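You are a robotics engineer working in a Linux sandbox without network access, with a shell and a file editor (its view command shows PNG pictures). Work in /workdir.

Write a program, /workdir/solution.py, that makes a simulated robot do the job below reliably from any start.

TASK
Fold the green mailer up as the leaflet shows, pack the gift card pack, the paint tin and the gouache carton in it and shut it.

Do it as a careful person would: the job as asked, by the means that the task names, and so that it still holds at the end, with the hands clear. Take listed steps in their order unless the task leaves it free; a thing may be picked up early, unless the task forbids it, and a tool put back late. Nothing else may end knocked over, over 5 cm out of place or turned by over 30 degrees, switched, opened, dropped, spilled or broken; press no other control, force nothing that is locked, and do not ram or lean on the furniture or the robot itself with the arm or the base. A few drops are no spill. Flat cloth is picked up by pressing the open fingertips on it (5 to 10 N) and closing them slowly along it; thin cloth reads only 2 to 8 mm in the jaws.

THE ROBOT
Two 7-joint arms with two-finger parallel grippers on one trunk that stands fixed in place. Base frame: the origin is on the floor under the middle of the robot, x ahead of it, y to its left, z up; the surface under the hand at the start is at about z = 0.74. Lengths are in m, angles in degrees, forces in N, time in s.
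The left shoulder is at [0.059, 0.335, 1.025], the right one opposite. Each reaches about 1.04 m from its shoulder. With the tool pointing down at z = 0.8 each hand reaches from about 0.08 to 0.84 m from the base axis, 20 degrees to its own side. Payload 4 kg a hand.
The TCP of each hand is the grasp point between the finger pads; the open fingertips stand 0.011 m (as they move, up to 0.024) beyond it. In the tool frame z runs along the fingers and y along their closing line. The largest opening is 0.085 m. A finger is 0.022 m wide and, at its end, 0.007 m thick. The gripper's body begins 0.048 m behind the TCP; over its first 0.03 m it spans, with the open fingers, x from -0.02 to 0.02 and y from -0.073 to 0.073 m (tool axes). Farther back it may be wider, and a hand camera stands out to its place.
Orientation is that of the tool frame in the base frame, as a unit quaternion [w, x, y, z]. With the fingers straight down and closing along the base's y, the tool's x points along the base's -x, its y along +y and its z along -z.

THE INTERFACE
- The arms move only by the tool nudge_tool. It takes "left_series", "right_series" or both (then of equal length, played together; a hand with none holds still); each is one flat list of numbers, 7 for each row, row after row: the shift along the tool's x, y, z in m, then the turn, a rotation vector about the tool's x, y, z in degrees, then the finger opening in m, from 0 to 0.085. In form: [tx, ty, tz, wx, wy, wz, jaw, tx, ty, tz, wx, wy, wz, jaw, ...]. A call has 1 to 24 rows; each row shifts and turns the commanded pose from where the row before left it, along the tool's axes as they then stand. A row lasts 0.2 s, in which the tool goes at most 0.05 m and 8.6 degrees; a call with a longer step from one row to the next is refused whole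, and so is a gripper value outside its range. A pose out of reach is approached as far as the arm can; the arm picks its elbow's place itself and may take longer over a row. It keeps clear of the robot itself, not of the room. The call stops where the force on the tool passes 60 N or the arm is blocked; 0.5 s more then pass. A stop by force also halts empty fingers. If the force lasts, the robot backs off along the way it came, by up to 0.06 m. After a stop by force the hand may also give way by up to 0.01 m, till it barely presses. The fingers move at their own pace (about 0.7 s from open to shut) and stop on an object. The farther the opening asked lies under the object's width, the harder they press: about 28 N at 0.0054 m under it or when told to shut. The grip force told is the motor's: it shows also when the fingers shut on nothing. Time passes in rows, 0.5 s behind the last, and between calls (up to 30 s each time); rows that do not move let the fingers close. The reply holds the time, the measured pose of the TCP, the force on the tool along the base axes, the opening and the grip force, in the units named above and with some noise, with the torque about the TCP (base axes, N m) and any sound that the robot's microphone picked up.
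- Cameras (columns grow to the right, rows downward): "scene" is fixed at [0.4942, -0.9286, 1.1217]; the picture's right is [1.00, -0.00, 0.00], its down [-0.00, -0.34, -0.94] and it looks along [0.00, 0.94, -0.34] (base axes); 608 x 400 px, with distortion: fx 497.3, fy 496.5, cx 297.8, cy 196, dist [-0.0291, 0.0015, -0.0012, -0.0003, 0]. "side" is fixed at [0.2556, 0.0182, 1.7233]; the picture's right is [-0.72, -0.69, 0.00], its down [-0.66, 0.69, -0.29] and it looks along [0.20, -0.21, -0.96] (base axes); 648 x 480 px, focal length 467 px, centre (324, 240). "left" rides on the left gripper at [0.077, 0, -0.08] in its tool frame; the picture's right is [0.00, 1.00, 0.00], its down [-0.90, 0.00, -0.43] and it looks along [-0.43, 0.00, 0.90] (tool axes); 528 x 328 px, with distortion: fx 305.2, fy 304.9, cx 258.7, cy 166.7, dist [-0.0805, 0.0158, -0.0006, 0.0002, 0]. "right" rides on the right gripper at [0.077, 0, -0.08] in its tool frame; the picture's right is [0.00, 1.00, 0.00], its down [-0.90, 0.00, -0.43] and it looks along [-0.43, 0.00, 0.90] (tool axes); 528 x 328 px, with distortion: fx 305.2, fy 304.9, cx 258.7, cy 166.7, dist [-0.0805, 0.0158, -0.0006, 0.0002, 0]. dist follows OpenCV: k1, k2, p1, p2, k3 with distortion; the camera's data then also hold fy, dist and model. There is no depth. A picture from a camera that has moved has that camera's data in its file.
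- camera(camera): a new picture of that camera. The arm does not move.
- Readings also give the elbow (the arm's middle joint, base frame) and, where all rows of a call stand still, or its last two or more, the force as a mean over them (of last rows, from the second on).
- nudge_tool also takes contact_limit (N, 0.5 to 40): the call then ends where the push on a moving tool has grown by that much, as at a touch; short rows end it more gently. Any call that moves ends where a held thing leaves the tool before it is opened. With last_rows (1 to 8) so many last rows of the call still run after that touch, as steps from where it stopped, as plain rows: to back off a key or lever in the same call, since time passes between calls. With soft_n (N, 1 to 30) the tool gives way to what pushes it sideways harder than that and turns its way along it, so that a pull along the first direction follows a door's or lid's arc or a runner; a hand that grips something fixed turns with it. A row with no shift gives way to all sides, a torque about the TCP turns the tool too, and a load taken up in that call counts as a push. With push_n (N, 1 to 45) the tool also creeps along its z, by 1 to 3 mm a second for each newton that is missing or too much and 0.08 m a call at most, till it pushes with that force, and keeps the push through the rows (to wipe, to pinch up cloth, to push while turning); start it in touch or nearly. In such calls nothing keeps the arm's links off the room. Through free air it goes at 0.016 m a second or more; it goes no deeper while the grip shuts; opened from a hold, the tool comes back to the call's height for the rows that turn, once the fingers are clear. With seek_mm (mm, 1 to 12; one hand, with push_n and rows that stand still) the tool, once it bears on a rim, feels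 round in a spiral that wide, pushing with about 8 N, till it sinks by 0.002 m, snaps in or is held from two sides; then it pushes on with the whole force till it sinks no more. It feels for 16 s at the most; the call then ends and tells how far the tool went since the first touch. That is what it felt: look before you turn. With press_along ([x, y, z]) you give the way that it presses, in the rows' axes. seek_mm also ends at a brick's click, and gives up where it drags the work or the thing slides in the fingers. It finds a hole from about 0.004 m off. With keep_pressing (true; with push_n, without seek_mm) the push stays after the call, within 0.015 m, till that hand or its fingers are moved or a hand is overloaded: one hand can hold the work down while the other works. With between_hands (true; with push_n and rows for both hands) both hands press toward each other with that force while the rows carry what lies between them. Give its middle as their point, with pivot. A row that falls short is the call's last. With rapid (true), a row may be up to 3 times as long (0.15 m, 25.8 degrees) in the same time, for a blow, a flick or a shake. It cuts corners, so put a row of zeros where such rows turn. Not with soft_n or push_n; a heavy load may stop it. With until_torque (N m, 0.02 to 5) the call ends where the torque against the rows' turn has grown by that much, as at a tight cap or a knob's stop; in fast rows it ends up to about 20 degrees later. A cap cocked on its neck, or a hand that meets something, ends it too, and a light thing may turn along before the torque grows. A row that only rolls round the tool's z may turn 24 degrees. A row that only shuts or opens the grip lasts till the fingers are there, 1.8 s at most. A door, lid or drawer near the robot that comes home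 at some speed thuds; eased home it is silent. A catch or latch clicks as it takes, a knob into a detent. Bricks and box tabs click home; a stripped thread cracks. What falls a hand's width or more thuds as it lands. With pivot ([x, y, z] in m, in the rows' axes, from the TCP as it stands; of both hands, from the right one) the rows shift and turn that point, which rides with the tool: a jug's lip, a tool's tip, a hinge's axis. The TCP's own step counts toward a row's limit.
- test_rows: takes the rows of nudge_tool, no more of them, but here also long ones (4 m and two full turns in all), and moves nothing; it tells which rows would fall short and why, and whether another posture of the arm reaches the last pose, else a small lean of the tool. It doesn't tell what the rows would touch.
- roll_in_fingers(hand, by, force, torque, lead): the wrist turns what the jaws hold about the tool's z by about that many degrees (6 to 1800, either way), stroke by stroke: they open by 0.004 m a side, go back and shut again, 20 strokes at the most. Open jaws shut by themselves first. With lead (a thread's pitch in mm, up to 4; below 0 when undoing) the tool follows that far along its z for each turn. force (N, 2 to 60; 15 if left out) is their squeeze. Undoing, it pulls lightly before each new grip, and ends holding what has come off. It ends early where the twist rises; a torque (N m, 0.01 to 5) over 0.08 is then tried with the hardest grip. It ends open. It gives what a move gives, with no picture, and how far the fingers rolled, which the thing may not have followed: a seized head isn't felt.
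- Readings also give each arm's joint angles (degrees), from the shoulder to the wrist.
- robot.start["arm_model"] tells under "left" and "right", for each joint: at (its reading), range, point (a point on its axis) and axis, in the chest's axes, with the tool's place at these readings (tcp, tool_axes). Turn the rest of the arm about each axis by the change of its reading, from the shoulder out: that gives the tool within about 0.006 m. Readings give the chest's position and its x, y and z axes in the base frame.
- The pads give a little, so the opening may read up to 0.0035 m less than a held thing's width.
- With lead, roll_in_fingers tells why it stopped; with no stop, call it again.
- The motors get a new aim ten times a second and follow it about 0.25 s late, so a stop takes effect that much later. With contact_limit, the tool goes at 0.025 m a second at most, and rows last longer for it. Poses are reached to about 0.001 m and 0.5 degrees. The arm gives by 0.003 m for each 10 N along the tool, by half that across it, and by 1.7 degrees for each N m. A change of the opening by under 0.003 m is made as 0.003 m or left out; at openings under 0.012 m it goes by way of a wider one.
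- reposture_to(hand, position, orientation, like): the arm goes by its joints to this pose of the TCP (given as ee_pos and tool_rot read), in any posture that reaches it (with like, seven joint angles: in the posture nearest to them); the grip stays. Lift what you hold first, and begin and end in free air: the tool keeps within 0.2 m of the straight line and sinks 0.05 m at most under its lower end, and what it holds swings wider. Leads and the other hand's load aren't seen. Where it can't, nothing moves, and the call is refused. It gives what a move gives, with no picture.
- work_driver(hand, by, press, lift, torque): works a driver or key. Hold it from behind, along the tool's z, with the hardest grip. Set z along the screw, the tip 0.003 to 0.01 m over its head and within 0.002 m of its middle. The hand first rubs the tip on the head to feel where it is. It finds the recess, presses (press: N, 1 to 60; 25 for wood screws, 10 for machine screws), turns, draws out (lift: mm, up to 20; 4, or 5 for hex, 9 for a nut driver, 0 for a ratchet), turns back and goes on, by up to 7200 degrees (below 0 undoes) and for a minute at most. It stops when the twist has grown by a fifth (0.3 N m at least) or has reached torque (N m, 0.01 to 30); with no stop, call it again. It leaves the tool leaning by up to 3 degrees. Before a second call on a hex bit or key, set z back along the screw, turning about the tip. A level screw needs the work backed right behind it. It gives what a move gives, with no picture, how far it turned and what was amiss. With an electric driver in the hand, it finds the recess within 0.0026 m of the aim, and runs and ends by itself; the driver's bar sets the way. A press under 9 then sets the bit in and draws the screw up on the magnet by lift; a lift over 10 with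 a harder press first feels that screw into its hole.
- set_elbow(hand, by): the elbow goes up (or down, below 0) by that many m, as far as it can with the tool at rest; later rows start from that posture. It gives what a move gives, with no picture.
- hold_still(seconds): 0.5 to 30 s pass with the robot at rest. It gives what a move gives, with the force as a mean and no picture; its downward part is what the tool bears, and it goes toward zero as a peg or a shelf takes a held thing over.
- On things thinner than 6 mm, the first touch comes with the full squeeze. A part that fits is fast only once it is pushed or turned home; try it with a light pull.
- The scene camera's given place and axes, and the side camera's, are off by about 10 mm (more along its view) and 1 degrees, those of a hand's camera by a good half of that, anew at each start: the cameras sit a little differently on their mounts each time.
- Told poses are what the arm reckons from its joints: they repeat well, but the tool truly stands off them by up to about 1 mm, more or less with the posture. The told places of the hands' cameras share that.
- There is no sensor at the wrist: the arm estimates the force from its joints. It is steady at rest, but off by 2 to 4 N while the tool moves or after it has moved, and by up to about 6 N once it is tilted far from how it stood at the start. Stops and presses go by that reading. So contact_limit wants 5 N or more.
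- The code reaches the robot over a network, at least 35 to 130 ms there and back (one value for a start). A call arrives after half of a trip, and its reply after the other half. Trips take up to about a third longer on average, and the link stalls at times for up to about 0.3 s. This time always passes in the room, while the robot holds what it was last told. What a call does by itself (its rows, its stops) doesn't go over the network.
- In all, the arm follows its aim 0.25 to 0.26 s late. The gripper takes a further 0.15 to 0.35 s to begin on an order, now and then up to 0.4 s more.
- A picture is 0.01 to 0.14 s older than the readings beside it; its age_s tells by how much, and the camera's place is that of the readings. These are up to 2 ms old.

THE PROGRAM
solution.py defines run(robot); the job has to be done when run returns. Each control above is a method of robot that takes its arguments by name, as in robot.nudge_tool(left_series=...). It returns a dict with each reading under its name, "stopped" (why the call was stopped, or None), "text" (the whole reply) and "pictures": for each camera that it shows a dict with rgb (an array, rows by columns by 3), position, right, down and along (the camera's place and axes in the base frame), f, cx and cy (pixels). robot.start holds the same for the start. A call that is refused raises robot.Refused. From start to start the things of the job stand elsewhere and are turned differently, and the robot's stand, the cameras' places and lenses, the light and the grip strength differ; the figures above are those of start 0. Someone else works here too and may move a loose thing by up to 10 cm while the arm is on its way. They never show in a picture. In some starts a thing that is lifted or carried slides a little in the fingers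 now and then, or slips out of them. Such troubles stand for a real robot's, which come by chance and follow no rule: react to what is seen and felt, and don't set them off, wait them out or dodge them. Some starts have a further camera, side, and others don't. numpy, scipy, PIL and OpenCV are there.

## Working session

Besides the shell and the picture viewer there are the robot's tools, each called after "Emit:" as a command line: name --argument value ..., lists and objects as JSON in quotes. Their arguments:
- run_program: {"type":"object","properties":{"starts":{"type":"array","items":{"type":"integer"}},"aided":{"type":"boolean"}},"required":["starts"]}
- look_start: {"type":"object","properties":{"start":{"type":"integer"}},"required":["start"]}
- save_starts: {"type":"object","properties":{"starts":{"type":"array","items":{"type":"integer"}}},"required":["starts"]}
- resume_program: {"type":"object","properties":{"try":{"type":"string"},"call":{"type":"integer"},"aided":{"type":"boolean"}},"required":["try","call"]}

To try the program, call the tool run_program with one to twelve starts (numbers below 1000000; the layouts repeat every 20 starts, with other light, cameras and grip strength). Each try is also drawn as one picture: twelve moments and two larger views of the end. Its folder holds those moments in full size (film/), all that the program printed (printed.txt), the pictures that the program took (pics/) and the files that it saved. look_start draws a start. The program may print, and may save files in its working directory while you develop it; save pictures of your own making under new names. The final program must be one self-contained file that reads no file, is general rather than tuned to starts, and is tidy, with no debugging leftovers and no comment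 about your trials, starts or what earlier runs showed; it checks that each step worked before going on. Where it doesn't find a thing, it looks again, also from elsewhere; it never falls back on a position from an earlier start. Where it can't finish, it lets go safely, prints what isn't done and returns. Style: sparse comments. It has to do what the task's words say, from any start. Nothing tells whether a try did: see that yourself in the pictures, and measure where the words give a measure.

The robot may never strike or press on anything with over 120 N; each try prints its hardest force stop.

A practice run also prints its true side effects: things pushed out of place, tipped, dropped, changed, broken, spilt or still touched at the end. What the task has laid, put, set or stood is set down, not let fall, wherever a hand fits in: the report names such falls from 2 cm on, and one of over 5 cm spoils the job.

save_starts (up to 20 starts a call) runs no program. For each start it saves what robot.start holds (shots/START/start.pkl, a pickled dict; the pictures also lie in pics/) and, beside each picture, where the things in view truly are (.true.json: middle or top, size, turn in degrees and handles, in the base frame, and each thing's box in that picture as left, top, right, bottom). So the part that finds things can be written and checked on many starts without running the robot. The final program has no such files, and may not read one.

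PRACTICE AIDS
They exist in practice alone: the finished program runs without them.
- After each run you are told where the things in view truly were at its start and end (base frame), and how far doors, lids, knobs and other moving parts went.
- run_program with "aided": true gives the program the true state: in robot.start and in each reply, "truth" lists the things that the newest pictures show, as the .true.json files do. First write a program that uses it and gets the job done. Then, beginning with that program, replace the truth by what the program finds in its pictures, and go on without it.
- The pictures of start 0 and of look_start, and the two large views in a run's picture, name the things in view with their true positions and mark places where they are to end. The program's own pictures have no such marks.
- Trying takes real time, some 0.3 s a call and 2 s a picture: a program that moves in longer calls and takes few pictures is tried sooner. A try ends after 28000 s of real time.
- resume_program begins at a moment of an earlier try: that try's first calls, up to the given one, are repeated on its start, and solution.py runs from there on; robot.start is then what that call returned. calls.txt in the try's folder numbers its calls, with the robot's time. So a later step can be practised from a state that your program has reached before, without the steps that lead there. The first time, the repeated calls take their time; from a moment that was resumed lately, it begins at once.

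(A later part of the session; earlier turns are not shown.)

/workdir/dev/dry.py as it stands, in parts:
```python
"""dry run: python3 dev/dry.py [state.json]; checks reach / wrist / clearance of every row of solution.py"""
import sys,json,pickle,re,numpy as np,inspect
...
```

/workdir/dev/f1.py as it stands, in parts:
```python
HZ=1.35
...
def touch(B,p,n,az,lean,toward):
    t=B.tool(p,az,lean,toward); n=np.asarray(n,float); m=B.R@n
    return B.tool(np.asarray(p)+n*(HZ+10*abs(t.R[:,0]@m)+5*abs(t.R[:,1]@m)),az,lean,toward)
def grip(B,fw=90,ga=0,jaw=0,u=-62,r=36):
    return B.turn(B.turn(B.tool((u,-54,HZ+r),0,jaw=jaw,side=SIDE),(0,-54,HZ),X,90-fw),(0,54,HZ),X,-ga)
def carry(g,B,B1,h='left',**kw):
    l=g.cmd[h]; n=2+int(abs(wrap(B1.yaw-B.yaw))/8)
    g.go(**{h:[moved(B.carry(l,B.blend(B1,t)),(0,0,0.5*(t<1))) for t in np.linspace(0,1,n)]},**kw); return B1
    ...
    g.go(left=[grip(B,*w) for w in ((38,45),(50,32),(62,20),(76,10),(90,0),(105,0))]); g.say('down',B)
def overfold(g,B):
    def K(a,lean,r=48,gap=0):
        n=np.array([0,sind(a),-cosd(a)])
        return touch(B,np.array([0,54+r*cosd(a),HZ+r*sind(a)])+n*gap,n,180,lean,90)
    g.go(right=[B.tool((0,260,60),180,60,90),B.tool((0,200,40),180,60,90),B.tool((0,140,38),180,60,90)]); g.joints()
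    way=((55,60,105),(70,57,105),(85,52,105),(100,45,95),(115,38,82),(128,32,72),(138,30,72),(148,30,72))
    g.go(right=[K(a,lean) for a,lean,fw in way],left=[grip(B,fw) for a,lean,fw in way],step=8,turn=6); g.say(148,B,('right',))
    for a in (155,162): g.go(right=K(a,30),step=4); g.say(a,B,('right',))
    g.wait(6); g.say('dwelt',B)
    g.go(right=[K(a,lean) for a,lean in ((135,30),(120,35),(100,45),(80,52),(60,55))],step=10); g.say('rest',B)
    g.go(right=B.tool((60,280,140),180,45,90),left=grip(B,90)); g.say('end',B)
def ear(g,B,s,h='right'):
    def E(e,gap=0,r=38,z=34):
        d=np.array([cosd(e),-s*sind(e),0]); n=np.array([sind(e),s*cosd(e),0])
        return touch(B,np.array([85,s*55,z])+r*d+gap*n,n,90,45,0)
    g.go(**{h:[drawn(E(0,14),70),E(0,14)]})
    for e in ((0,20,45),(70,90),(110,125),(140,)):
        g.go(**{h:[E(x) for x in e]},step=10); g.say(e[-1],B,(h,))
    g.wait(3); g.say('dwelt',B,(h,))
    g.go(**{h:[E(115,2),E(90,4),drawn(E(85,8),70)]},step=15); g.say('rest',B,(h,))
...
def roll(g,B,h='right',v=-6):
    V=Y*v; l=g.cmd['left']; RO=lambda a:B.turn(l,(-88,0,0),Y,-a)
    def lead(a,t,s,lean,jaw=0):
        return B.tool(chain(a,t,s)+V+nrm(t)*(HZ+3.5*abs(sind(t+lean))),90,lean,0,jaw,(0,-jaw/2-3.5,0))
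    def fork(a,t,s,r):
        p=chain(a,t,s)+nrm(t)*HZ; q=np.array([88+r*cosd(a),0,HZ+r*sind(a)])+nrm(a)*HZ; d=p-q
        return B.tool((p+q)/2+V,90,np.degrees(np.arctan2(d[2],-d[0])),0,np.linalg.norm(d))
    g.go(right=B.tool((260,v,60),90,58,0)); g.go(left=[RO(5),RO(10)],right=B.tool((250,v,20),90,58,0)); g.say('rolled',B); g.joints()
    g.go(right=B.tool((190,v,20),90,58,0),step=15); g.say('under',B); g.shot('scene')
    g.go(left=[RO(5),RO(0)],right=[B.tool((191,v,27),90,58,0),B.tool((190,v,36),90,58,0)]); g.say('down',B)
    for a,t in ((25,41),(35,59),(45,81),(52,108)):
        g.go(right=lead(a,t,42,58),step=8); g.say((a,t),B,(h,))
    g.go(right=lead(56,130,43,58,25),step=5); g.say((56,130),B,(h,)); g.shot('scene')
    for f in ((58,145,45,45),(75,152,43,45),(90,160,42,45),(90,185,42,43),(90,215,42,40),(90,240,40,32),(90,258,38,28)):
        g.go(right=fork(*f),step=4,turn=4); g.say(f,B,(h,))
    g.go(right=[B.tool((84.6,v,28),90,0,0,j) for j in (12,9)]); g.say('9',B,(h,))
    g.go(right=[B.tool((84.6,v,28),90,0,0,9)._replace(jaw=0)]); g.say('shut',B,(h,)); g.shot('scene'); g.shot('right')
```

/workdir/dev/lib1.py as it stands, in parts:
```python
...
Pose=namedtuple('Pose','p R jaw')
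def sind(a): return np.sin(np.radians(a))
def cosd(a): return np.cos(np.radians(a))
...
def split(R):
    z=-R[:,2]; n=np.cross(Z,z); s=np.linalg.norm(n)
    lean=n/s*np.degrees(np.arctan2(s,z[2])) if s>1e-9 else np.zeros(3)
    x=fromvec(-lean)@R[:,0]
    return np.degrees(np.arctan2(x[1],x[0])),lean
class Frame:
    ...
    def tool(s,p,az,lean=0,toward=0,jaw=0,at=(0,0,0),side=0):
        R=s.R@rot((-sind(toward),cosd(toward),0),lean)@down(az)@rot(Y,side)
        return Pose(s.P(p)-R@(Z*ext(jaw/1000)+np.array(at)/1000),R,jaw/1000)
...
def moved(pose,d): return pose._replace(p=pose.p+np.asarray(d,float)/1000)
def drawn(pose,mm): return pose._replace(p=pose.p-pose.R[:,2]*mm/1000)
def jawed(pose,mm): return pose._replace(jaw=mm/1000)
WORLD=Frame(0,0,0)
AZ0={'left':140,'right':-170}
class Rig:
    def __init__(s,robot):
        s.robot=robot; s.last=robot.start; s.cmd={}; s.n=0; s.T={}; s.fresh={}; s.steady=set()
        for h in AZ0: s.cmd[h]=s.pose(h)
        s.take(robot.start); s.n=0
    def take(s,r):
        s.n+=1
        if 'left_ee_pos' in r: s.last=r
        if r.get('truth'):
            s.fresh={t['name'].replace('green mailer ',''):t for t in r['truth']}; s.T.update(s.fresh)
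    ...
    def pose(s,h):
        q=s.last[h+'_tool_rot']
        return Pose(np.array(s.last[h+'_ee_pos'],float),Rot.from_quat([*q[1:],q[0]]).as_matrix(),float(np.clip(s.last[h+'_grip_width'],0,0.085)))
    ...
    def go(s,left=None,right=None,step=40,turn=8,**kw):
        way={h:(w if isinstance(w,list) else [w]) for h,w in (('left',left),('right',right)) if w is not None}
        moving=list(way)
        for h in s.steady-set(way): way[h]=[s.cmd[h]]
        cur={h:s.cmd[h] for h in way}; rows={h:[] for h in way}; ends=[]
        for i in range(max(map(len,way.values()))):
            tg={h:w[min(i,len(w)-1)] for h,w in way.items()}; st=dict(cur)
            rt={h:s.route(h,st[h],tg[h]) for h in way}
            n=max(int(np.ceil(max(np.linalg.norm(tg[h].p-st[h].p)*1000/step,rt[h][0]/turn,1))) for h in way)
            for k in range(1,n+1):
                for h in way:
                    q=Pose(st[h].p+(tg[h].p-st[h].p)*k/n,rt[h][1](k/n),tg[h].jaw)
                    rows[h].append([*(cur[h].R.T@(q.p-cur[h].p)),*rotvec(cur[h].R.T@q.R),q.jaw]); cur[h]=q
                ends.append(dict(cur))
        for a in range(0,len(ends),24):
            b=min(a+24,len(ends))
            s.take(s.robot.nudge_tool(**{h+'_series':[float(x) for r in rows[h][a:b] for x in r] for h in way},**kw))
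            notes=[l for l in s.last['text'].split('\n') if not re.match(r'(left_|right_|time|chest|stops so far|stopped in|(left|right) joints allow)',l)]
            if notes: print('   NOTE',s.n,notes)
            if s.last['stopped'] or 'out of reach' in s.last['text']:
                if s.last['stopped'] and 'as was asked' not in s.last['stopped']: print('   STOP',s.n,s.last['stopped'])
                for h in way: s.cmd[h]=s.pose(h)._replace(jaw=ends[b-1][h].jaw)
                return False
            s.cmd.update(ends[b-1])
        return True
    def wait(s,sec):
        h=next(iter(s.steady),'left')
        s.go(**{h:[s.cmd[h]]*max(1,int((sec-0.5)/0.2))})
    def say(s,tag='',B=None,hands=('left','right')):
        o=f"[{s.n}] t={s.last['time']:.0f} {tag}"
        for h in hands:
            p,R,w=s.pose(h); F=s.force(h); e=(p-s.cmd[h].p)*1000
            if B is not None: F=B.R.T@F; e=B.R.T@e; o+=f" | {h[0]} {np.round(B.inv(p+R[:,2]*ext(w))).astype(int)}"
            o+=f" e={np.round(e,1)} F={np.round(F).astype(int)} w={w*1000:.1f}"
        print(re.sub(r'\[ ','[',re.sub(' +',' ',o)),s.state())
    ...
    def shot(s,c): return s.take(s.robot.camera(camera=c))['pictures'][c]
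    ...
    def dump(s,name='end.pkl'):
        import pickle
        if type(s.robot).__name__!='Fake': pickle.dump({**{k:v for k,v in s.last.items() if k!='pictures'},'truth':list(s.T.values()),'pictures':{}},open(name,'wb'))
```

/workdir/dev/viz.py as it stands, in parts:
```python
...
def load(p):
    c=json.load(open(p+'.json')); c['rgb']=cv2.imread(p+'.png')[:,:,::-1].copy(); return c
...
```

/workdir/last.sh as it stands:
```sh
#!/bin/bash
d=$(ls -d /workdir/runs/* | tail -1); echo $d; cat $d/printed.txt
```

```bash
cd /workdir && ./last.sh | sed 's/ e=\[[^]]*\]//g' | cut -c1-200
```

```text
/workdir/runs/025_start4
[4] t=10 down | l [-85 -1 3] F=[1 0 4] w=0.0 | r [55 10 5] F=[0 -2 11] w=0.0 [0.453, -0.18, 0.741] -98 0 
[8] t=17 up | l [-84 -22 79] F=[0 1 0] w=0.0 | r [57 -6 41] F=[0 1 -1] w=0.0 [0.365, -0.21, 0.742] -91 0 
[12] t=26 preload | l [-63 -81 -1] F=[0 -4 -1] w=70.8 | r [-54 42 4] F=[1 -1 13] w=0.0 [0.365, -0.21, 0.741] -91 0 
[13] t=32 hooked | l [-63 -35 61] F=[1 -4 -1] w=71.3 | r [-54 45 4] F=[-1 3 13] w=0.0 [0.368, -0.21, 0.743] -91 1 bw=2 fw=70 low=1 row=1
[15] t=36 pinch | l [-64 -62 35] F=[1 2 -1] w=2.8 | r [-54 44 4] F=[0 3 13] w=0.0 [0.367, -0.21, 0.742] -91 1 fw=73 low=1
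[19] t=41 pinned | l [-63 -55 37] F=[0 0 2] w=2.8 | r [45 140 7] F=[-1 -2 5] w=0.0 [0.364, -0.211, 0.742] -91 1 fw=89
[20] t=44 top | l [-62 80 144] F=[3 -2 4] w=3.2 | r [46 142 7] F=[0 3 5] w=0.0 [0.433, -0.213, 0.796] -93 94 bw=93 fw=6 l=1
   q [40.2, 56.8, -22.8, 44.2, 11.7, 87.5, 36.8] [-24.0, 64.1, -19.6, 77.2, -16.7, 71.3, 48.8]
[22] t=48 back | l [-62 -6 128] F=[2 2 -1] w=3.2 | r [45 141 7] F=[-1 2 6] w=0.0 [0.395, -0.213, 0.791] -92 52 bw=45 fw=34 l=7
[24] t=53 down | l [-63 -45 36] F=[1 1 2] w=2.8 | r [260 149 100] F=[-1 2 -3] w=0.0 [0.365, -0.211, 0.742] -91 0 bw=42 fw=104 l=5
[25] t=57 carried | l [-61 -45 36] F=[1 0 2] w=2.8 | r [-17 364 150] F=[0 -2 -1] w=0.0 [0.417, -0.151, 0.742] -175 0 bw=42 fw=104 l=5
   q [39.5, 67.2, -33.8, 47.6, 37.8, 86.3, 109.2] [-45.6, 61.8, -20.8, 100.8, -31.9, 62.3, 60.1]
[27] t=64 148 | r [0 18 33] F=[3 8 12] w=0.0 [0.417, -0.146, 0.741] -176 0 bw=137 fw=73 lbe=-2 l=-24 rbe=-2
[28] t=65 155 | r [0 16 31] F=[5 9 20] w=0.0 [0.417, -0.146, 0.741] -176 0 bw=140 fw=73 lbe=-6 l=-30 rbe=-6
[29] t=66 162 | r [0 14 29] F=[5 8 25] w=0.0 [0.417, -0.146, 0.741] -176 0 bw=143 fw=73 lbe=-12 l=-34 rbe=-12
[31] t=73 dwelt | l [-62 -67 35] F=[-2 -3 0] w=3.2 | r [0 12 26] F=[3 4 17] w=0.0 [0.417, -0.146, 0.741] -176 0 bw=149 fw=73 lbe=-29 l=-42 rbe=-29
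[32] t=76 rest | l [-62 -65 35] F=[-1 1 -1] w=2.8 | r [1 84 39] F=[1 -1 0] w=0.0 [0.417, -0.149, 0.742] -176 0 bw=83 fw=72 lbe=-12 l=-20 rbe=-12
[33] t=78 end | l [-62 -54 37] F=[1 0 0] w=2.8 | r [61 281 140] F=[0 -2 0] w=0.0 [0.417, -0.15, 0.742] -175 1 bw=81 fw=90 lbe=-12 l=-20
[34] t=81 carried | l [-63 -55 37] F=[1 0 1] w=2.8 | r [280 -2 129] F=[-2 1 0] w=0.0 [0.419, -0.212, 0.742] -90 0 bw=80 fw=90 lbe=-12 l=-20
   q [46.9, 50.8, -19.3, 78.0, 18.2, 54.3, 20.1] [-55.5, 46.9, -13.0, 86.3, -21.4, 81.6, 53.3]
[36] t=84 45 | r [128 36 41] F=[13 -3 20] w=0.0 [0.418, -0.206, 0.743] -90 1 fw=91 low=1 l=-19 rbe=10 row=-3 rwt=3
[37] t=86 90 | r [117 28 38] F=[34 10 12] w=0.0 [0.417, -0.196, 0.744] -89 2 fw=91 low=2 l=-38 rbe=10 row=-7 rwt=5
[38] t=87 125 | r [96 28 38] F=[33 6 13] w=0.0 [0.414, -0.175, 0.744] -88 2 fw=92 low=2 l=-38 rbe=11 row=-7 rwt=5
[39] t=88 140 | r [87 31 38] F=[30 6 14] w=0.0 [0.416, -0.166, 0.744] -87 2 bw=129 fw=92 l=-37 rbe=11 row=-7 rwt=5
[40] t=91 dwelt | r [84 31 38] F=[26 7 15] w=0.0 [0.417, -0.163, 0.744] -88 2 bw=129 fw=91 l=-36 rbe=11 row=-7 rwt=5
[41] t=93 rest | r [153 17 83] F=[-1 -1 -1] w=0.0 [0.419, -0.18, 0.748] -90 4 bw=82 fw=87 lbe=-12 low=3 rbe=1 riw=1 row=-1 rwt=1
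[43] t=97 45 | r [120 -37 33] F=[-1 0 -2] w=0.0 [0.419, -0.181, 0.748] -90 4 bw=82 fw=87 lbe=-12 low=3 rbe=1 riw=1 row=-1 rwt=1
[44] t=98 90 | r [90 -18 33] F=[-1 0 0] w=0.0 [0.419, -0.181, 0.748] -90 4 bw=82 fw=88 lbe=-12 low=3 rbe=1 riw=1 row=-1 rwt=1
[45] t=99 125 | r [72 -19 33] F=[1 1 0] w=0.0 [0.419, -0.181, 0.748] -90 4 bw=82 fw=88 lbe=-12 low=3 rbe=1 riw=1 row=-1 rwt=1
[46] t=100 140 | r [64 -23 33] F=[-1 0 -1] w=0.0 [0.419, -0.181, 0.748] -90 4 bw=82 fw=88 lbe=-12 low=3 rbe=1 riw=1 row=-1 rwt=1
[47] t=103 dwelt | r [64 -23 33] F=[-1 0 -2] w=0.0 [0.419, -0.181, 0.748] -90 4 bw=82 fw=88 lbe=-12 low=3 rbe=1 riw=1 row=-1 rwt=1
[48] t=106 rest | r [153 -19 82] F=[-2 -1 -2] w=0.0 [0.419, -0.181, 0.748] -90 4 bw=82 fw=88 lbe=-12 low=3 rbe=1 riw=1 row=-1 rwt=1
[51] t=108 rolled | l [-70 -54 43] F=[1 0 2] w=2.8 | r [250 -8 18] F=[-1 1 -1] w=0.0 [0.42, -0.175, 0.76] -91 8 bw=81 fw=90 lbe=-12 low=3 lwt=4 l=-20 riw=1 rwt=1
   q [39.9, 46.0, -22.7, 90.2, 17.1, 39.1, 22.9] [-57.7, 66.0, -14.2, 83.7, -23.4, 78.3, 61.1]
[52] t=109 under | l [-70 -54 42] F=[1 0 3] w=2.8 | r [191 -8 18] F=[0 0 0] w=0.0 [0.42, -0.175, 0.759] -91 8 bw=81 fw=90 lbe=-12 low=3 lwt=4 l=-20 riw=1 row=-1 rwt=1
[54] t=110 down | l [-62 -54 37] F=[0 0 1] w=2.8 | r [192 -8 35] F=[0 -1 -1] w=0.0 [0.419, -0.178, 0.746] -90 3 bw=80 fw=87 lbe=-12 lwt=1 rbe=1 riw=1 row=2 rwt=1
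[55] t=112 (25, 41) | r [189 -7 51] F=[0 2 -3] w=0.0 [0.419, -0.177, 0.746] -90 3 bw=80 fw=88 lbe=-12 lwt=1 rbe=1 riw=1 row=2 rwt=1
[56] t=113 (35, 59) | r [173 -7 72] F=[-1 0 -1] w=0.0 [0.419, -0.177, 0.747] -90 3 bw=80 fw=87 lbe=-12 lwt=1 rbe=1 riw=1 row=2 rwt=1
[57] t=114 (45, 81) | r [148 -7 88] F=[0 -1 -2] w=0.0 [0.419, -0.177, 0.747] -90 3 bw=80 fw=87 lbe=-12 rbe=1 riw=1 row=2 rwt=1
[58] t=116 (52, 108) | r [119 -7 94] F=[-3 1 -2] w=0.0 [0.419, -0.177, 0.747] -90 3 bw=80 fw=87 lbe=-12 rbe=1 riw=1 row=2 rwt=1
[59] t=117 (56, 130) | r [106 -7 80] F=[-2 1 -1] w=24.8 [0.419, -0.177, 0.747] -90 3 bw=80 fw=87 lbe=-12 rbe=1 riw=1 row=2 rwt=1
[61] t=119 (58, 145, 45, 45) | r [100 -7 62] F=[0 0 -2] w=58.0 [0.42, -0.177, 0.747] -90 3 bw=80 fw=87 lbe=-12 rbe=1 riw=1 row=2 rwt=1
[62] t=121 (75, 152, 43, 45) | r [83 -7 66] F=[-2 0 -2] w=58.0 [0.419, -0.177, 0.747] -90 3 bw=80 fw=87 lbe=-12 rbe=1 riw=1 row=2 rwt=1
[63] t=122 (90, 160, 42, 45) | r [68 -7 65] F=[-1 0 -2] w=58.0 [0.419, -0.177, 0.747] -90 3 bw=80 fw=87 lbe=-12 rbe=1 riw=1 row=2 rwt=1
[64] t=124 (90, 185, 42, 43) | r [65 -7 54] F=[-2 1 -1] w=52.9 [0.42, -0.177, 0.747] -90 3 bw=80 fw=87 lbe=-12 rbe=1 riw=1 row=2 rwt=1
[65] t=126 (90, 215, 42, 40) | r [69 -6 42] F=[-1 1 0] w=42.8 [0.42, -0.177, 0.747] -90 3 bw=80 fw=87 lbe=-12 rbe=1 riw=1 row=2 rwt=1
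[66] t=127 (90, 240, 40, 32) | r [76 -6 31] F=[0 0 0] w=28.8 [0.42, -0.177, 0.747] -90 3 bw=80 fw=87 lbe=-12 rbe=1 riw=1 row=2 rwt=1
[67] t=128 (90, 258, 38, 28) | r [81 -7 27] F=[0 -1 1] w=16.8 [0.42, -0.177, 0.747] -90 3 bw=80 fw=87 lbe=-12 rbe=1 riw=1 row=2 rwt=1
[68] t=129 9 | r [85 -7 26] F=[0 0 0] w=9.9 [0.42, -0.177, 0.747] -90 3 bw=80 fw=87 lbe=-12 rbe=1 riw=1 row=2 rwt=1
[69] t=130 shut | r [85 -7 26] F=[0 0 0] w=0.0 [0.42, -0.177, 0.747] -90 3 bw=80 fw=87 lbe=-12 rbe=1 riw=1 row=2 rwt=1
```

```bash
cd /workdir && python3 - <<'EOF'
s=open('dev/lib1.py').read()
s=s.replace("""        for h in AZ0: s.cmd[h]=s.pose(h)
""","""        for h in AZ0: s.cmd[h]=s.pose(h)
        s.log={}
        if RESUME:
            for h,(p,R,j) in RESUME['cmd'].items(): s.cmd[h]=Pose(np.array(p),np.array(R),j)
            s.steady=set(RESUME['steady'])
""")
s=s.replace("""            s.cmd.update(ends[b-1])
""","""            s.cmd.update(ends[b-1]); s.keep()
""")
s=s.replace("""                return False
""","""                s.keep(); return False
""")
s=s.replace("""    def wait(s,sec):""","""    def keep(s):
        import pickle
        if type(s.robot).__name__=='Fake': return
        s.log[round(s.last['time'],1)]=dict(cmd={h:(p.tolist(),R.tolist(),float(j)) for h,(p,R,j) in s.cmd.items()},steady=list(s.steady),start={**{k:v for k,v in s.last.items() if k!='pictures'},'truth':list(s.T.values()),'pictures':{}})
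        pickle.dump(s.log,open('log.pkl','wb'))
    def wait(s,sec):""")
s=s.replace("WORLD=Frame(0,0,0)","WORLD=Frame(0,0,0)\nRESUME=None")
s=s.replace('''o+=f" e={np.round(e,1)} F=''','''o+=(f" e={np.round(e).astype(int)}" if np.abs(e).max()>2.5 else "")+f" F=''')
open('dev/lib1.py','w').write(s)
EOF
cat > mk.py <<'EOF'
#!/usr/bin/env python3
"""mk.py eN [run time]: builds solution.py; with a run and robot time, embeds the commanded poses and dry-runs from there"""
import sys,pickle,glob,subprocess,os
src=open('dev/lib1.py').read()+open('dev/f1.py').read()+open(f'dev/{sys.argv[1]}.py').read()
st='shots/4/start.pkl'
if len(sys.argv)>2:
    d=glob.glob(f'runs/{int(sys.argv[2]):03d}_*')[0]; t=float(sys.argv[3])
    calls=[l.split() for l in open(d+'/calls.txt')]
    c=min(calls,key=lambda c:abs(float(c[1])-t)); print('try',os.path.basename(d),'call',c[0],c[1])
    if os.path.exists(d+'/log.pkl'):
        L=pickle.load(open(d+'/log.pkl','rb')); k=min(L,key=lambda k:abs(k-float(c[1]))); assert abs(k-float(c[1]))<0.5,k
        src=src.replace('RESUME=None','RESUME='+repr(dict(cmd=L[k]['cmd'],steady=L[k]['steady'])))
        st='v/resume.pkl'; pickle.dump(L[k]['start'],open(st,'wb'))
    else: st=None
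open('solution.py','w').write(src)
if st: print(subprocess.run(['python3','dev/dry.py',st],capture_output=True,text=True).__dict__['stderr'][-2500:])
EOF
chmod +x mk.py
python3 - <<'EOF'
s=open('/workdir/dev/f1.py').read()
s=s.replace("[drawn(E(0,14),70),E(0,14)]","[drawn(E(0,gap),70),E(0,gap)]").replace("def ear(g,B,s,h='right'):","def ear(g,B,s,h='right'):\n    gap=30 if s>0 else 12")
open('/workdir/dev/f1.py','w').write(s)
EOF
cat > dev/e10.py <<'EOF'
def run(robot):
    g=Rig(robot); g.steady={'left'}
    for h in g.cmd: g.cmd[h]=jawed(g.cmd[h],0)
    B=Frame(0.419,-0.212,-90)
    ear(g,B,1); ear(g,B,-1); g.shot('scene')
    roll(g,B)
EOF
./mk.py e10 25 81
```

```text
try 025_start4 call 34 80.9
```

Emit:
resume_program --try "025_start4" --call 34 --aided true

```text
start 4: the program ran to its end; ended at 129 s after 37 calls; force stops 0; side effects: mailer front is still touched; mailer right side is still touched; mailer right inner is still touched; picture: runs/026_start4/film.png
truly, at the start (base frame, m): green mailer middle [0.453, -0.18, 0.741], turned -98.0 degrees; gift card pack middle [0.484, 0.228, 0.752], turned -92.0 degrees; green mailer inside top [0.457, -0.181, 0.743], turned -98.0 degrees; paint tin middle [0.394, 0.227, 0.752], turned -87.0 degrees; gouache carton middle [0.567, 0.228, 0.753], turned -88.0 degrees; green mailer back wall middle [0.538, -0.192, 0.741], turned to -0.0 degrees (shut 90.0, open 0.0); green mailer left back ear middle [0.551, -0.084, 0.741], turned to 0.0 degrees (shut 90.0, open 0.0); goods tray middle [0.479, 0.228, 0.745], turned -90.0 degrees; green mailer left outer wall middle [0.469, -0.061, 0.741], turned to -0.0 degrees (shut 90.0, open 0.0); green mailer lid middle [0.621, -0.203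, 0.741], turned to -0.0 degrees (shut 90.0, open 0.0); green mailer left lid wing middle [0.635, -0.104, 0.741], turned to 0.0 degrees (shut 90.0, open 0.0); green mailer left wall top middle [0.474, -0.027, 0.741], turned to 0.0 degrees (shut 90.0, open 0.0); green mailer right back ear middle [0.522, -0.299, 0.741], turned to 0.0 degrees (shut 90.0, open 0.0); green mailer front wall middle [0.369, -0.169, 0.741], turned to 0.0 degrees (shut 90.0, open 0.0); green mailer left inner wall middle [0.479, 0.007, 0.741], turned to 0.0 degrees (shut 90.0, open 0.0); green mailer left front ear middle [0.385, -0.061, 0.741], turned to -0.0 degrees (shut 90.0, open 0.0)
truly, at the end (base frame, m): green mailer middle [0.421, -0.214, 0.742], turned -90.0 degrees; gift card pack middle [0.484, 0.228, 0.752], turned -92.0 degrees; green mailer inside top [0.425, -0.214, 0.744], turned -90.0 degrees; paint tin middle [0.394, 0.227, 0.752], turned -87.0 degrees; gouache carton middle [0.567, 0.228, 0.753], turned -88.0 degrees; green mailer right wall top middle [0.421, -0.301, 0.807], turned to 46.6 degrees (shut 90.0, open 0.0); green mailer right inner wall middle [0.421, -0.286, 0.781], turned to 109.5 degrees (shut 90.0, open 0.0); green mailer right outer wall middle [0.421, -0.303, 0.773], turned to 89.3 degrees (shut 90.0, open 0.0); green mailer right front ear middle [0.39, -0.299, 0.772], turned to 89.4 degrees (shut 90.0, open 0.0); green mailer right back ear middle [0.46, -0.3, 0.777], turned to 89.2 degrees (shut 90.0, open 0.0); green mailer left front ear middle [0.366, -0.106, 0.773], turned to 0.0 degrees (shut 90.0, open 0.0); green mailer front wall middle [0.366, -0.214, 0.773], turned to 88.9 degrees (shut 90.0, open 0.0); green mailer left outer wall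 middle [0.421, -0.094, 0.743], turned to 0.6 degrees (shut 90.0, open 0.0); green mailer back wall middle [0.483, -0.214, 0.773], turned to 74.7 degrees (shut 90.0, open 0.0); green mailer right lid wing middle [0.522, -0.315, 0.845], turned to 0.4 degrees (shut 90.0, open 0.0); green mailer left wall top middle [0.421, -0.059, 0.744], turned to 1.2 degrees (shut 90.0, open 0.0)
truly, parts that move: green mailer back wall turns from 90 (shut) to 0 (open) degrees: -0 at the start, -0 to 148.7 on the way, 74.7 at the end; green mailer left back ear turns from 90 (shut) to 0 (open) degrees: 0 at the start, -28.8 to 0.1 on the way, -12.1 at the end; green mailer left outer wall turns from 90 (shut) to 0 (open) degrees: -0 at the start, -0 to 2.8 on the way, 0.6 at the end; green mailer lid turns from 90 (shut) to 0 (open) degrees: -0 at the start, -42.1 to 6.8 on the way, -19.6 at the end; green mailer left lid wing turns from 90 (shut) to 0 (open) degrees: 0 at the start, 0 to 0.1 on the way, 0.1 at the end; green mailer left wall top turns from 90 (shut) to 0 (open) degrees: 0 at the start, 0 to 3.7 on the way, 1.2 at the end; green mailer right back ear turns from 90 (shut) to 0 (open) degrees: 0 at the start, -28.8 to 133.3 on the way, 89.2 at the end; green mailer front wall turns from 90 (shut) to 0 (open) degrees: 0 at the start, 0 to 104.3 on the way, 88.9 at the end
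lbe=-12 low=3 lwt=4 rfe=77 rwt=1
   q [40.1, 46.0, -22.7, 89.9, 17.1, 39.4, 22.6] [-57.9, 66.1, -14.2, 83.3, -23.7, 78.7, 61.5]
[18] t=109 under | l [-70 -54 43] e=[1 0 3] F=[4 0 5] w=2.8 | r [191 -5 20] F=[0 1 0] w=0.0 [0.419, -0.209, 0.756] -90 7 bw=78 fw=89 lbe=-12 low=3 lwt=4 rbe=74 rfe=77 riw=1 row=3 rwt=1
[20] t=110 down | l [-64 -54 38] F=[-1 -1 2] w=2.8 | r [191 -5 36] F=[0 0 -1] w=0.0 [0.42, -0.212, 0.742] -90 0 bw=78 fw=89 lbe=-12 lwt=1 rbe=74 rfe=77 riw=8 row=18 rwt=9
[21] t=111 (25, 41) | r [189 -5 53] F=[-3 -1 -2] w=0.0 [0.42, -0.213, 0.742] -90 1 bw=78 fw=88 lbe=-12 lwt=1 rbe=74 rfe=78 riw=8 row=25 rwt=9
[22] t=113 (35, 59) | r [173 -5 73] F=[0 0 -1] w=0.0 [0.42, -0.212, 0.742] -90 0 bw=78 fw=89 lbe=-12 lwt=1 rbe=74 rfe=83 riw=8 row=37 rwt=9
[23] t=114 (45, 81) | r [148 -5 90] F=[1 -1 -2] w=0.0 [0.42, -0.212, 0.742] -90 0 fw=89 lbe=-12 lwt=1 rbe=76 rfe=86 riw=7 row=53 rwt=8
[24] t=115 (52, 108) | r [120 -5 95] F=[0 -1 0] w=0.0 [0.42, -0.212, 0.742] -90 0 fw=90 lbe=-12 lwt=1 rbe=82 rfe=88 riw=6 row=69 rwt=7
[25] t=117 (56, 130) | r [106 -5 81] F=[0 1 -1] w=24.8 [0.42, -0.212, 0.742] -90 0 fw=90 lbe=-12 lwt=1 rbe=87 rfe=89 riw=5 row=82 rwt=6
[27] t=119 (58, 145, 45, 45) | r [100 -5 64] F=[-2 1 0] w=58.0 [0.419, -0.211, 0.742] -90 0 fw=90 lbe=-12 lwt=1 rbe=90 rfe=90 riw=5 row=90 rwt=7
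[28] t=120 (75, 152, 43, 45) | r [85 -4 68] F=[3 1 0] w=58.9 [0.42, -0.21, 0.742] -90 0 bw=74 fw=90 lwt=1 rbe=91 rfe=90 riw=12 row=90 rwt=25
[29] t=122 (90, 160, 42, 45) | r [69 -5 67] F=[2 0 0] w=60.5 [0.42, -0.21, 0.742] -90 0 bw=74 fw=90 lwt=1 rbe=93 rfe=90 riw=11 row=90 rwt=42
[30] t=123 (90, 185, 42, 43) | r [66 -5 57] F=[1 0 5] w=55.9 [0.42, -0.211, 0.742] -90 0 bw=74 fw=90 lwt=1 rbe=97 rfe=90 riw=22 row=90 rwt=62
[31] t=125 (90, 215, 42, 40) | r [68 -4 46] e=[0 2 3] F=[1 -2 7] w=46.0 [0.42, -0.211, 0.742] -90 0 bw=74 fw=90 lwt=1 rbe=96 rfe=90 riw=64 row=90 rwt=60
[32] t=126 (90, 240, 40, 32) | r [73 -5 42] e=[-2 1 9] F=[-1 -2 18] w=37.3 [0.42, -0.211, 0.742] -90 0 bw=74 fw=90 lwt=1 rbe=93 rfe=90 riw=98 row=90 rwt=52
[33] t=127 (90, 258, 38, 28) | r [75 -4 41] e=[-5 2 10] F=[-10 -5 25] w=37.5 [0.42, -0.212, 0.742] -90 0 bw=74 fw=89 lwt=1 rbe=89 rfe=89 riw=106 row=89 rwt=49
[34] t=128 9 | r [76 -3 40] e=[-8 2 11] F=[-14 -3 25] w=37.3 [0.421, -0.214, 0.742] -90 0 bw=74 fw=89 lwt=1 rbe=89 rfe=89 riw=109 row=89 rwt=47
[35] t=129 shut | r [77 -3 40] e=[-8 2 10] F=[-14 -3 24] w=37.3 [0.421, -0.214, 0.742] -90 0 bw=75 fw=89 lwt=1 rbe=89 rfe=89 riw=109 row=89 rwt=47
```

```bash
cd /workdir && ./last.sh | cut -c1-200 | head -14
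```

```text
/workdir/runs/026_start4
[2] t=85 45 | r [121 38 34] F=[-1 1 -2] w=0.0 [0.417, -0.213, 0.742] -91 0 fw=90 lbe=-12 rbe=34
[3] t=86 90 | r [90 19 35] F=[-2 0 -2] w=0.0 [0.418, -0.211, 0.742] -91 0 bw=92 fw=90 rbe=87 rwt=1
[4] t=87 125 | r [72 19 35] F=[3 -1 -2] w=0.0 [0.419, -0.211, 0.742] -90 0 bw=88 fw=90 rbe=122 rwt=1
[5] t=88 140 | r [64 23 35] F=[1 0 0] w=0.0 [0.419, -0.211, 0.742] -90 0 bw=81 fw=90 l=-20 rbe=133 rwt=1
[6] t=91 dwelt | r [64 23 35] F=[1 1 0] w=0.0 [0.419, -0.211, 0.742] -90 0 bw=80 fw=90 rbe=132 rwt=1
[7] t=93 rest | r [153 19 85] F=[-1 1 -2] w=0.0 [0.419, -0.212, 0.742] -90 0 fw=90 lbe=-12 rbe=74 rwt=1
[9] t=97 45 | r [119 -34 34] F=[-1 -1 -2] w=0.0 [0.42, -0.211, 0.742] -90 0 bw=78 fw=90 lbe=-12 rbe=74 rfe=42 rwt=1
[10] t=98 90 | r [90 -15 35] F=[-1 0 -2] w=0.0 [0.42, -0.211, 0.742] -90 0 fw=90 lbe=-12 rbe=74 rfe=88 rwt=1
[11] t=99 125 | r [72 -17 35] F=[2 1 -1] w=0.0 [0.419, -0.211, 0.742] -90 0 bw=78 fw=90 rbe=74 rfe=122 rwt=1
[12] t=100 140 | r [64 -21 35] F=[0 0 -2] w=0.0 [0.419, -0.212, 0.742] -90 0 bw=78 fw=90 rbe=74 rfe=139 rwt=1
[13] t=103 dwelt | r [64 -21 35] F=[0 0 -1] w=0.0 [0.419, -0.212, 0.742] -90 0 bw=78 fw=90 rbe=74 rfe=138 rwt=1
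[14] t=105 rest | r [152 -17 84] F=[-1 -2 -2] w=0.0 [0.419, -0.212, 0.742] -90 0 fw=90 lbe=-12 rbe=74 rfe=77 rwt=1
[17] t=108 rolled | l [-70 -53 43] e=[1 1 3] F=[4 1 4] w=3.2 | r [251 -5 20] F=[-1 2 -1] w=0.0 [0.419, -0.209, 0.756] -90 7 bw=78 fw=90 lbe=-12 low=3 lwt=4 rfe=77 rwt=1
```

```bash
cd /workdir && ls runs/026_start4/pics runs/026_start4/film && python3 -c "
import cv2,glob,numpy as np
f=sorted(glob.glob('runs/026_start4/pics/*.png'))
a=cv2.imread([x for x in f if 'scene' in x][-1])[120:380,120:420]; b=cv2.imread([x for x in f if 'right' in x][-1])
a=cv2.resize(a,None,fx=2.5,fy=2.5,interpolation=cv2.INTER_CUBIC); b=cv2.resize(b,(int(528*650/328),650),interpolation=cv2.INTER_CUBIC)
cv2.imwrite('v/a.png',np.hstack([a,b]))"
```

```text
runs/026_start4/film:
00_0s.png
01_14s.png
02_27s.png
03_37s.png
04_51s.png
05_64s.png
06_85s.png
07_97s.png
08_105s.png
09_115s.png
10_123s.png
11_129s.png

runs/026_start4/pics:
066_scene.json
066_scene.png
070_scene.json
070_scene.png
078_scene.json
078_scene.png
089_scene.json
089_scene.png
090_right.json
090_right.png
```

View /workdir/v/a.png

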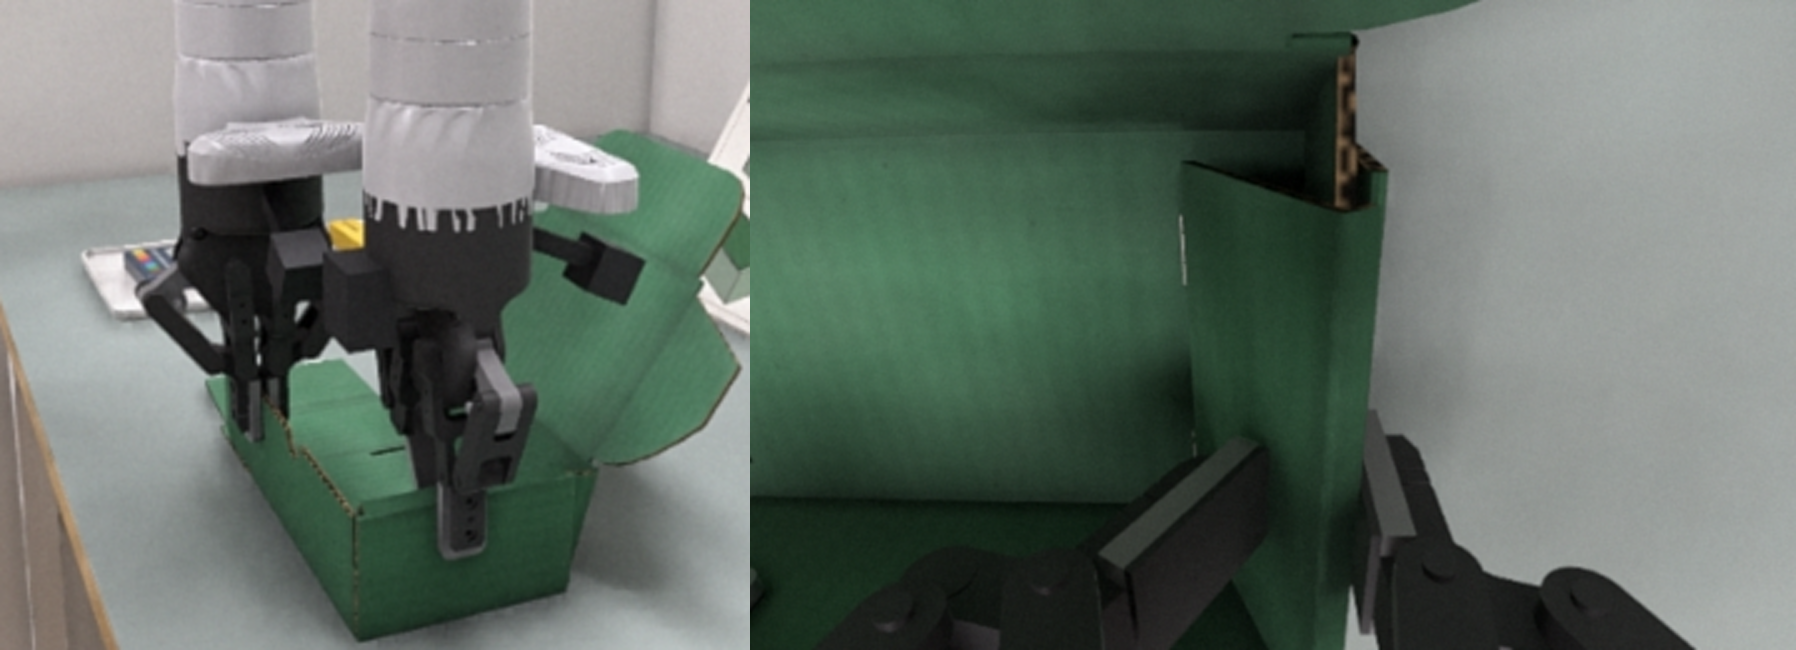

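```bash
cd /workdir && python3 - <<'EOF'
s=open('dev/f1.py').read()
a=s.index('def overfold'); b=s.index('def ear')
s=s[:a]+'''def overfold(g,B):
    def K(a,lean,r=54,gap=0):
        n=np.array([0,sind(a),-cosd(a)])
        return touch(B,np.array([0,54+r*cosd(a),HZ+r*sind(a)])+n*gap,n,180,lean,90)
    g.go(right=[B.tool((0,260,60),180,60,90),B.tool((0,200,40),180,60,90),B.tool((0,140,40),180,60,90)])
    way=((55,60,105),(70,57,105),(85,52,105),(100,45,95),(115,38,82),(128,34,72),(138,32,72),(148,32,72))
    g.go(right=[K(a,lean) for a,lean,fw in way],left=[grip(B,fw) for a,lean,fw in way],step=8,turn=6); g.say(148,B,('right',))
    for a in (156,164,170,175): g.go(right=[K(a,32,52)]*8,step=4); g.say(a,B,('right',))
    g.wait(5); g.say('dwelt',B); g.shot('scene')
    g.go(right=[K(a,lean) for a,lean in ((155,32),(135,32),(120,35),(100,45),(80,52),(60,55))],step=10); g.say('rest',B)
    g.go(right=B.tool((60,280,140),180,45,90),left=grip(B,90)); g.say('end',B)
'''+s[b:]
s=s.replace("""    gap=30 if s>0 else 12\n""","")
s=s.replace("""    g.go(**{h:[drawn(E(0,gap),70),E(0,gap)]})
    for e in ((0,20,45),(70,90),(110,125),(140,)):""","""    e0=-50 if s>0 else -5
    g.go(**{h:[drawn(E(e0,12),70),E(e0,12)]})
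    for e in (np.linspace(e0,45,5),(70,90),(110,125),(140,)):""")
s=s.replace("""    for a,t in ((25,41),(35,59),(45,81),(52,108)):
        g.go(right=lead(a,t,42,58),step=8); g.say((a,t),B,(h,))
    g.go(right=lead(56,130,43,58,25),step=5); g.say((56,130),B,(h,)); g.shot('scene')
    for f in ((58,145,45,45),(75,152,43,45),(90,160,42,45),(90,185,42,43),(90,215,42,40),(90,240,40,32),(90,258,38,28)):""","""    for a,t in ((25,41),(40,58),(55,77),(70,100)):
        g.go(right=lead(a,t,44,58),step=8); g.say((a,t),B,(h,))
    g.go(right=lead(82,122,42,56,30),step=5); g.say((82,122),B,(h,))
    for f in ((88,142,40,50),(90,162,40,47),(90,185,40,43),(90,205,40,40),(90,222,40,37),(90,240,40,32),(90,250,40,29),(90,260,40,27)):""")
s=s.replace("g.go(right=fork(*f),step=4,turn=4); g.say(f,B,(h,))","g.go(right=fork(*f),step=4,turn=4); g.say(f,B)")
s=s.replace("g.say('shut',B,(h,)); g.shot('scene'); g.shot('right')","g.say('shut',B,(h,)); g.shot('scene'); g.shot('right')\n    g.go(right=moved(g.cmd[h],(0,0,-4)),step=2); g.say('pushed',B,(h,))\n    g.go(right=jawed(g.cmd[h],40)); g.say('open',B,(h,)); g.shot('right')")
open('dev/f1.py','w').write(s)
EOF
cat > dev/e11.py <<'EOF'
def run(robot):
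    g=Rig(robot); g.steady={'left'}
    for h in g.cmd: g.cmd[h]=jawed(g.cmd[h],0)
    B=Frame(0.4175,-0.150,-175)
    overfold(g,B)
    B1=Frame(0.42,-0.21,-90)
    B=carry(g,B,B1,right=B1.tool((280,60,130),90,45,0)); g.say('carried',B); B=Frame(0.419,-0.212,-90)
    ear(g,B,1); ear(g,B,-1); g.shot('scene')
    roll(g,B)
EOF
./mk.py e11 25 57
```

```text
try 025_start4 call 25 57.1
```

Emit:
resume_program --try "025_start4" --call 25 --aided true

```text
start 4: the program ran to its end; ended at 141 s after 51 calls; force stops 0; side effects: mailer front is still touched; picture: runs/027_start4/film.png
truly, at the start (base frame, m): green mailer middle [0.453, -0.18, 0.741], turned -98.0 degrees; gift card pack middle [0.484, 0.228, 0.752], turned -92.0 degrees; green mailer inside top [0.457, -0.181, 0.743], turned -98.0 degrees; paint tin middle [0.394, 0.227, 0.752], turned -87.0 degrees; gouache carton middle [0.567, 0.228, 0.753], turned -88.0 degrees; green mailer back wall middle [0.538, -0.192, 0.741], turned to -0.0 degrees (shut 90.0, open 0.0); green mailer left back ear middle [0.551, -0.084, 0.741], turned to 0.0 degrees (shut 90.0, open 0.0); goods tray middle [0.479, 0.228, 0.745], turned -90.0 degrees; green mailer left outer wall middle [0.469, -0.061, 0.741], turned to -0.0 degrees (shut 90.0, open 0.0); green mailer lid middle [0.621, -0.203, 0.741], turned to -0.0 degrees (shut 90.0, open 0.0); green mailer left lid wing middle [0.635, -0.104, 0.741], turned to 0.0 degrees (shut 90.0, open 0.0); green mailer left wall top middle [0.474, -0.027, 0.741], turned to 0.0 degrees (shut 90.0, open 0.0); green mailer right back ear middle [0.522, -0.299, 0.741], turned to 0.0 degrees (shut 90.0, open 0.0); green mailer front wall middle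 [0.369, -0.169, 0.741], turned to 0.0 degrees (shut 90.0, open 0.0); green mailer left inner wall middle [0.479, 0.007, 0.741], turned to 0.0 degrees (shut 90.0, open 0.0); green mailer left front ear middle [0.385, -0.061, 0.741], turned to -0.0 degrees (shut 90.0, open 0.0)
truly, at the end (base frame, m): green mailer middle [0.42, -0.213, 0.745], turned -90.0 degrees; gift card pack middle [0.484, 0.228, 0.752], turned -92.0 degrees; green mailer inside top [0.424, -0.213, 0.746], turned -90.0 degrees; paint tin middle [0.394, 0.227, 0.752], turned -87.0 degrees; gouache carton middle [0.567, 0.228, 0.753], turned -88.0 degrees; green mailer right front ear middle [0.389, -0.301, 0.778], turned to 77.7 degrees (shut 90.0, open 0.0); green mailer right outer wall middle [0.42, -0.333, 0.749], turned to 0.2 degrees (shut 90.0, open 0.0); green mailer left front ear middle [0.366, -0.103, 0.771], turned to -0.2 degrees (shut 90.0, open 0.0); green mailer right back ear middle [0.475, -0.32, 0.778], turned to 0.2 degrees (shut 90.0, open 0.0); green mailer front wall middle [0.366, -0.211, 0.776], turned to 89.5 degrees (shut 90.0, open 0.0); green mailer right wall top middle [0.42, -0.367, 0.752], turned to 28.3 degrees (shut 90.0, open 0.0); green mailer left outer wall middle [0.42, -0.093, 0.742], turned to 1.9 degrees (shut 90.0, open 0.0); green mailer right inner wall middle [0.42, -0.397, 0.769], turned to -0.5 degrees (shut 90.0, open 0.0); green mailer back wall middle [0.475, -0.212, 0.776], turned to 88.4 degrees (shut 90.0, open 0.0); green mailer right lid wing middle [0.503, -0.309, 0.856], turned to 0.5 degrees (shut 90.0, open 0.0); green mailer left wall top middle [0.42, -0.058, 0.742], turned to 1.2 degrees (shut 90.0, open 0.0)
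truly, parts that move: green mailer back wall turns from 90 (shut) to 0 (open) degrees: -0 at the start, -0 to 161.7 on the way, 88.4 at the end; green mailer left back ear turns from 90 (shut) to 0 (open) degrees: 0 at the start, -75.6 to 0.1 on the way, -41.1 at the end; green mailer left outer wall turns from 90 (shut) to 0 (open) degrees: -0 at the start, -0 to 2.9 on the way, 1.9 at the end; green mailer lid turns from 90 (shut) to 0 (open) degrees: -0 at the start, -59.6 to 6.8 on the way, -49.7 at the end; green mailer left lid wing turns from 90 (shut) to 0 (open) degrees: 0 at the start, 0 to 0.1 on the way, 0.1 at the end; green mailer left wall top turns from 90 (shut) to 0 (open) degrees: 0 at the start, 0 to 4.4 on the way, 1.2 at the end; green mailer right back ear turns from 90 (shut) to 0 (open) degrees: 0 at the start, -75.6 to 20.2 on the way, 0.2 at the end; green mailer front wall turns from 90 (shut) to 0 (open) degrees: 0 at the start, 0 to 104.3 on the way, 89.5 at the end
 -5 35] F=[-1 0 -2] w=0.0 [0.42, -0.214, 0.747] -90 3 bw=88 fw=89 lbe=-41 low=3 lwt=1 rfe=78 riw=14 row=3 rwt=23
[32] t=119 (25, 41) | r [191 -5 54] F=[0 0 -2] w=0.0 [0.42, -0.214, 0.747] -90 3 bw=88 fw=90 lbe=-41 low=3 lwt=1 rfe=78 riw=13 row=3 rwt=35
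[33] t=120 (40, 58) | r [172 -6 78] F=[0 0 -2] w=0.0 [0.42, -0.213, 0.746] -90 3 bw=88 fw=90 lbe=-41 low=3 lwt=1 rfe=78 riw=12 row=3 rwt=59
[34] t=122 (55, 77) | r [143 -5 98] F=[0 0 -2] w=0.0 [0.42, -0.213, 0.745] -90 2 bw=88 fw=90 low=2 lwt=1 rfe=78 rwt=28
[35] t=124 (70, 100) | r [108 -5 108] F=[-1 0 -2] w=0.0 [0.42, -0.213, 0.746] -90 3 bw=88 fw=90 low=3 lwt=1 rfe=78 rwt=28
[36] t=125 (82, 122) | r [86 -5 91] F=[-1 -1 -2] w=29.9 [0.42, -0.213, 0.746] -90 3 bw=88 fw=90 low=3 lwt=1 rfe=78 rwt=28
[37] t=127 (88, 142, 40, 50) | l [-65 -53 37] F=[1 -1 1] w=2.8 | r [75 -6 74] F=[-1 0 0] w=56.8 [0.42, -0.213, 0.746] -90 3 bw=88 fw=90 low=3 lwt=1 rfe=80 rwt=28
[38] t=129 (90, 162, 40, 47) | l [-65 -53 37] F=[0 0 1] w=2.8 | r [70 -5 65] F=[-1 -1 0] w=56.8 [0.42, -0.213, 0.746] -90 3 bw=88 fw=90 low=3 lwt=1 rfe=81 rwt=28
[39] t=130 (90, 185, 40, 43) | l [-65 -53 37] F=[1 0 1] w=2.8 | r [68 -5 55] F=[-1 1 1] w=52.0 [0.42, -0.213, 0.746] -90 3 bw=88 fw=90 low=3 lwt=1 rfe=82 rwt=28
[40] t=131 (90, 205, 40, 40) | l [-65 -53 37] F=[1 0 0] w=2.8 | r [70 -5 46] F=[-1 0 0] w=45.3 [0.42, -0.213, 0.746] -90 3 bw=88 fw=90 low=3 lwt=1 rfe=82 rwt=28
[41] t=132 (90, 222, 40, 37) | l [-65 -53 37] F=[1 0 0] w=2.8 | r [72 -6 39] F=[0 0 0] w=38.0 [0.42, -0.213, 0.746] -90 3 bw=88 fw=90 low=3 lwt=1 rfe=83 rwt=28
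[42] t=133 (90, 240, 40, 32) | l [-65 -53 37] F=[1 0 0] w=2.8 | r [77 -5 33] F=[0 1 0] w=29.2 [0.42, -0.213, 0.746] -90 3 bw=88 fw=90 low=3 lwt=1 rfe=84 rwt=28
[43] t=134 (90, 250, 40, 29) | l [-65 -53 37] F=[1 0 0] w=2.8 | r [80 -5 29] F=[1 1 1] w=23.2 [0.42, -0.213, 0.746] -90 3 bw=88 fw=90 low=3 lwt=1 rfe=84 rwt=28
[44] t=136 (90, 260, 40, 27) | l [-65 -53 37] F=[1 0 0] w=2.8 | r [82 -6 27] F=[-2 0 1] w=16.1 [0.42, -0.213, 0.746] -90 3 bw=88 fw=90 low=3 lwt=1 rfe=87 rwt=28
[45] t=137 9 | r [86 -6 27] F=[0 -1 1] w=8.5 [0.42, -0.213, 0.746] -90 3 bw=88 fw=90 low=3 lwt=1 rfe=85 rwt=28
[46] t=138 shut | r [86 -6 27] F=[-4 0 0] w=3.7 [0.419, -0.214, 0.745] -90 2 bw=88 fw=89 low=2 lwt=1 rfe=89 rwt=28
[49] t=140 pushed | r [85 -6 24] F=[-3 0 0] w=3.2 [0.42, -0.213, 0.744] -90 1 bw=88 fw=90 low=2 lwt=1 rfe=89 rwt=28
[50] t=141 open | r [86 -5 26] F=[0 -1 1] w=40.0 [0.42, -0.213, 0.745] -90 2 bw=88 fw=90 low=2 lwt=1 rfe=78 rwt=28
```

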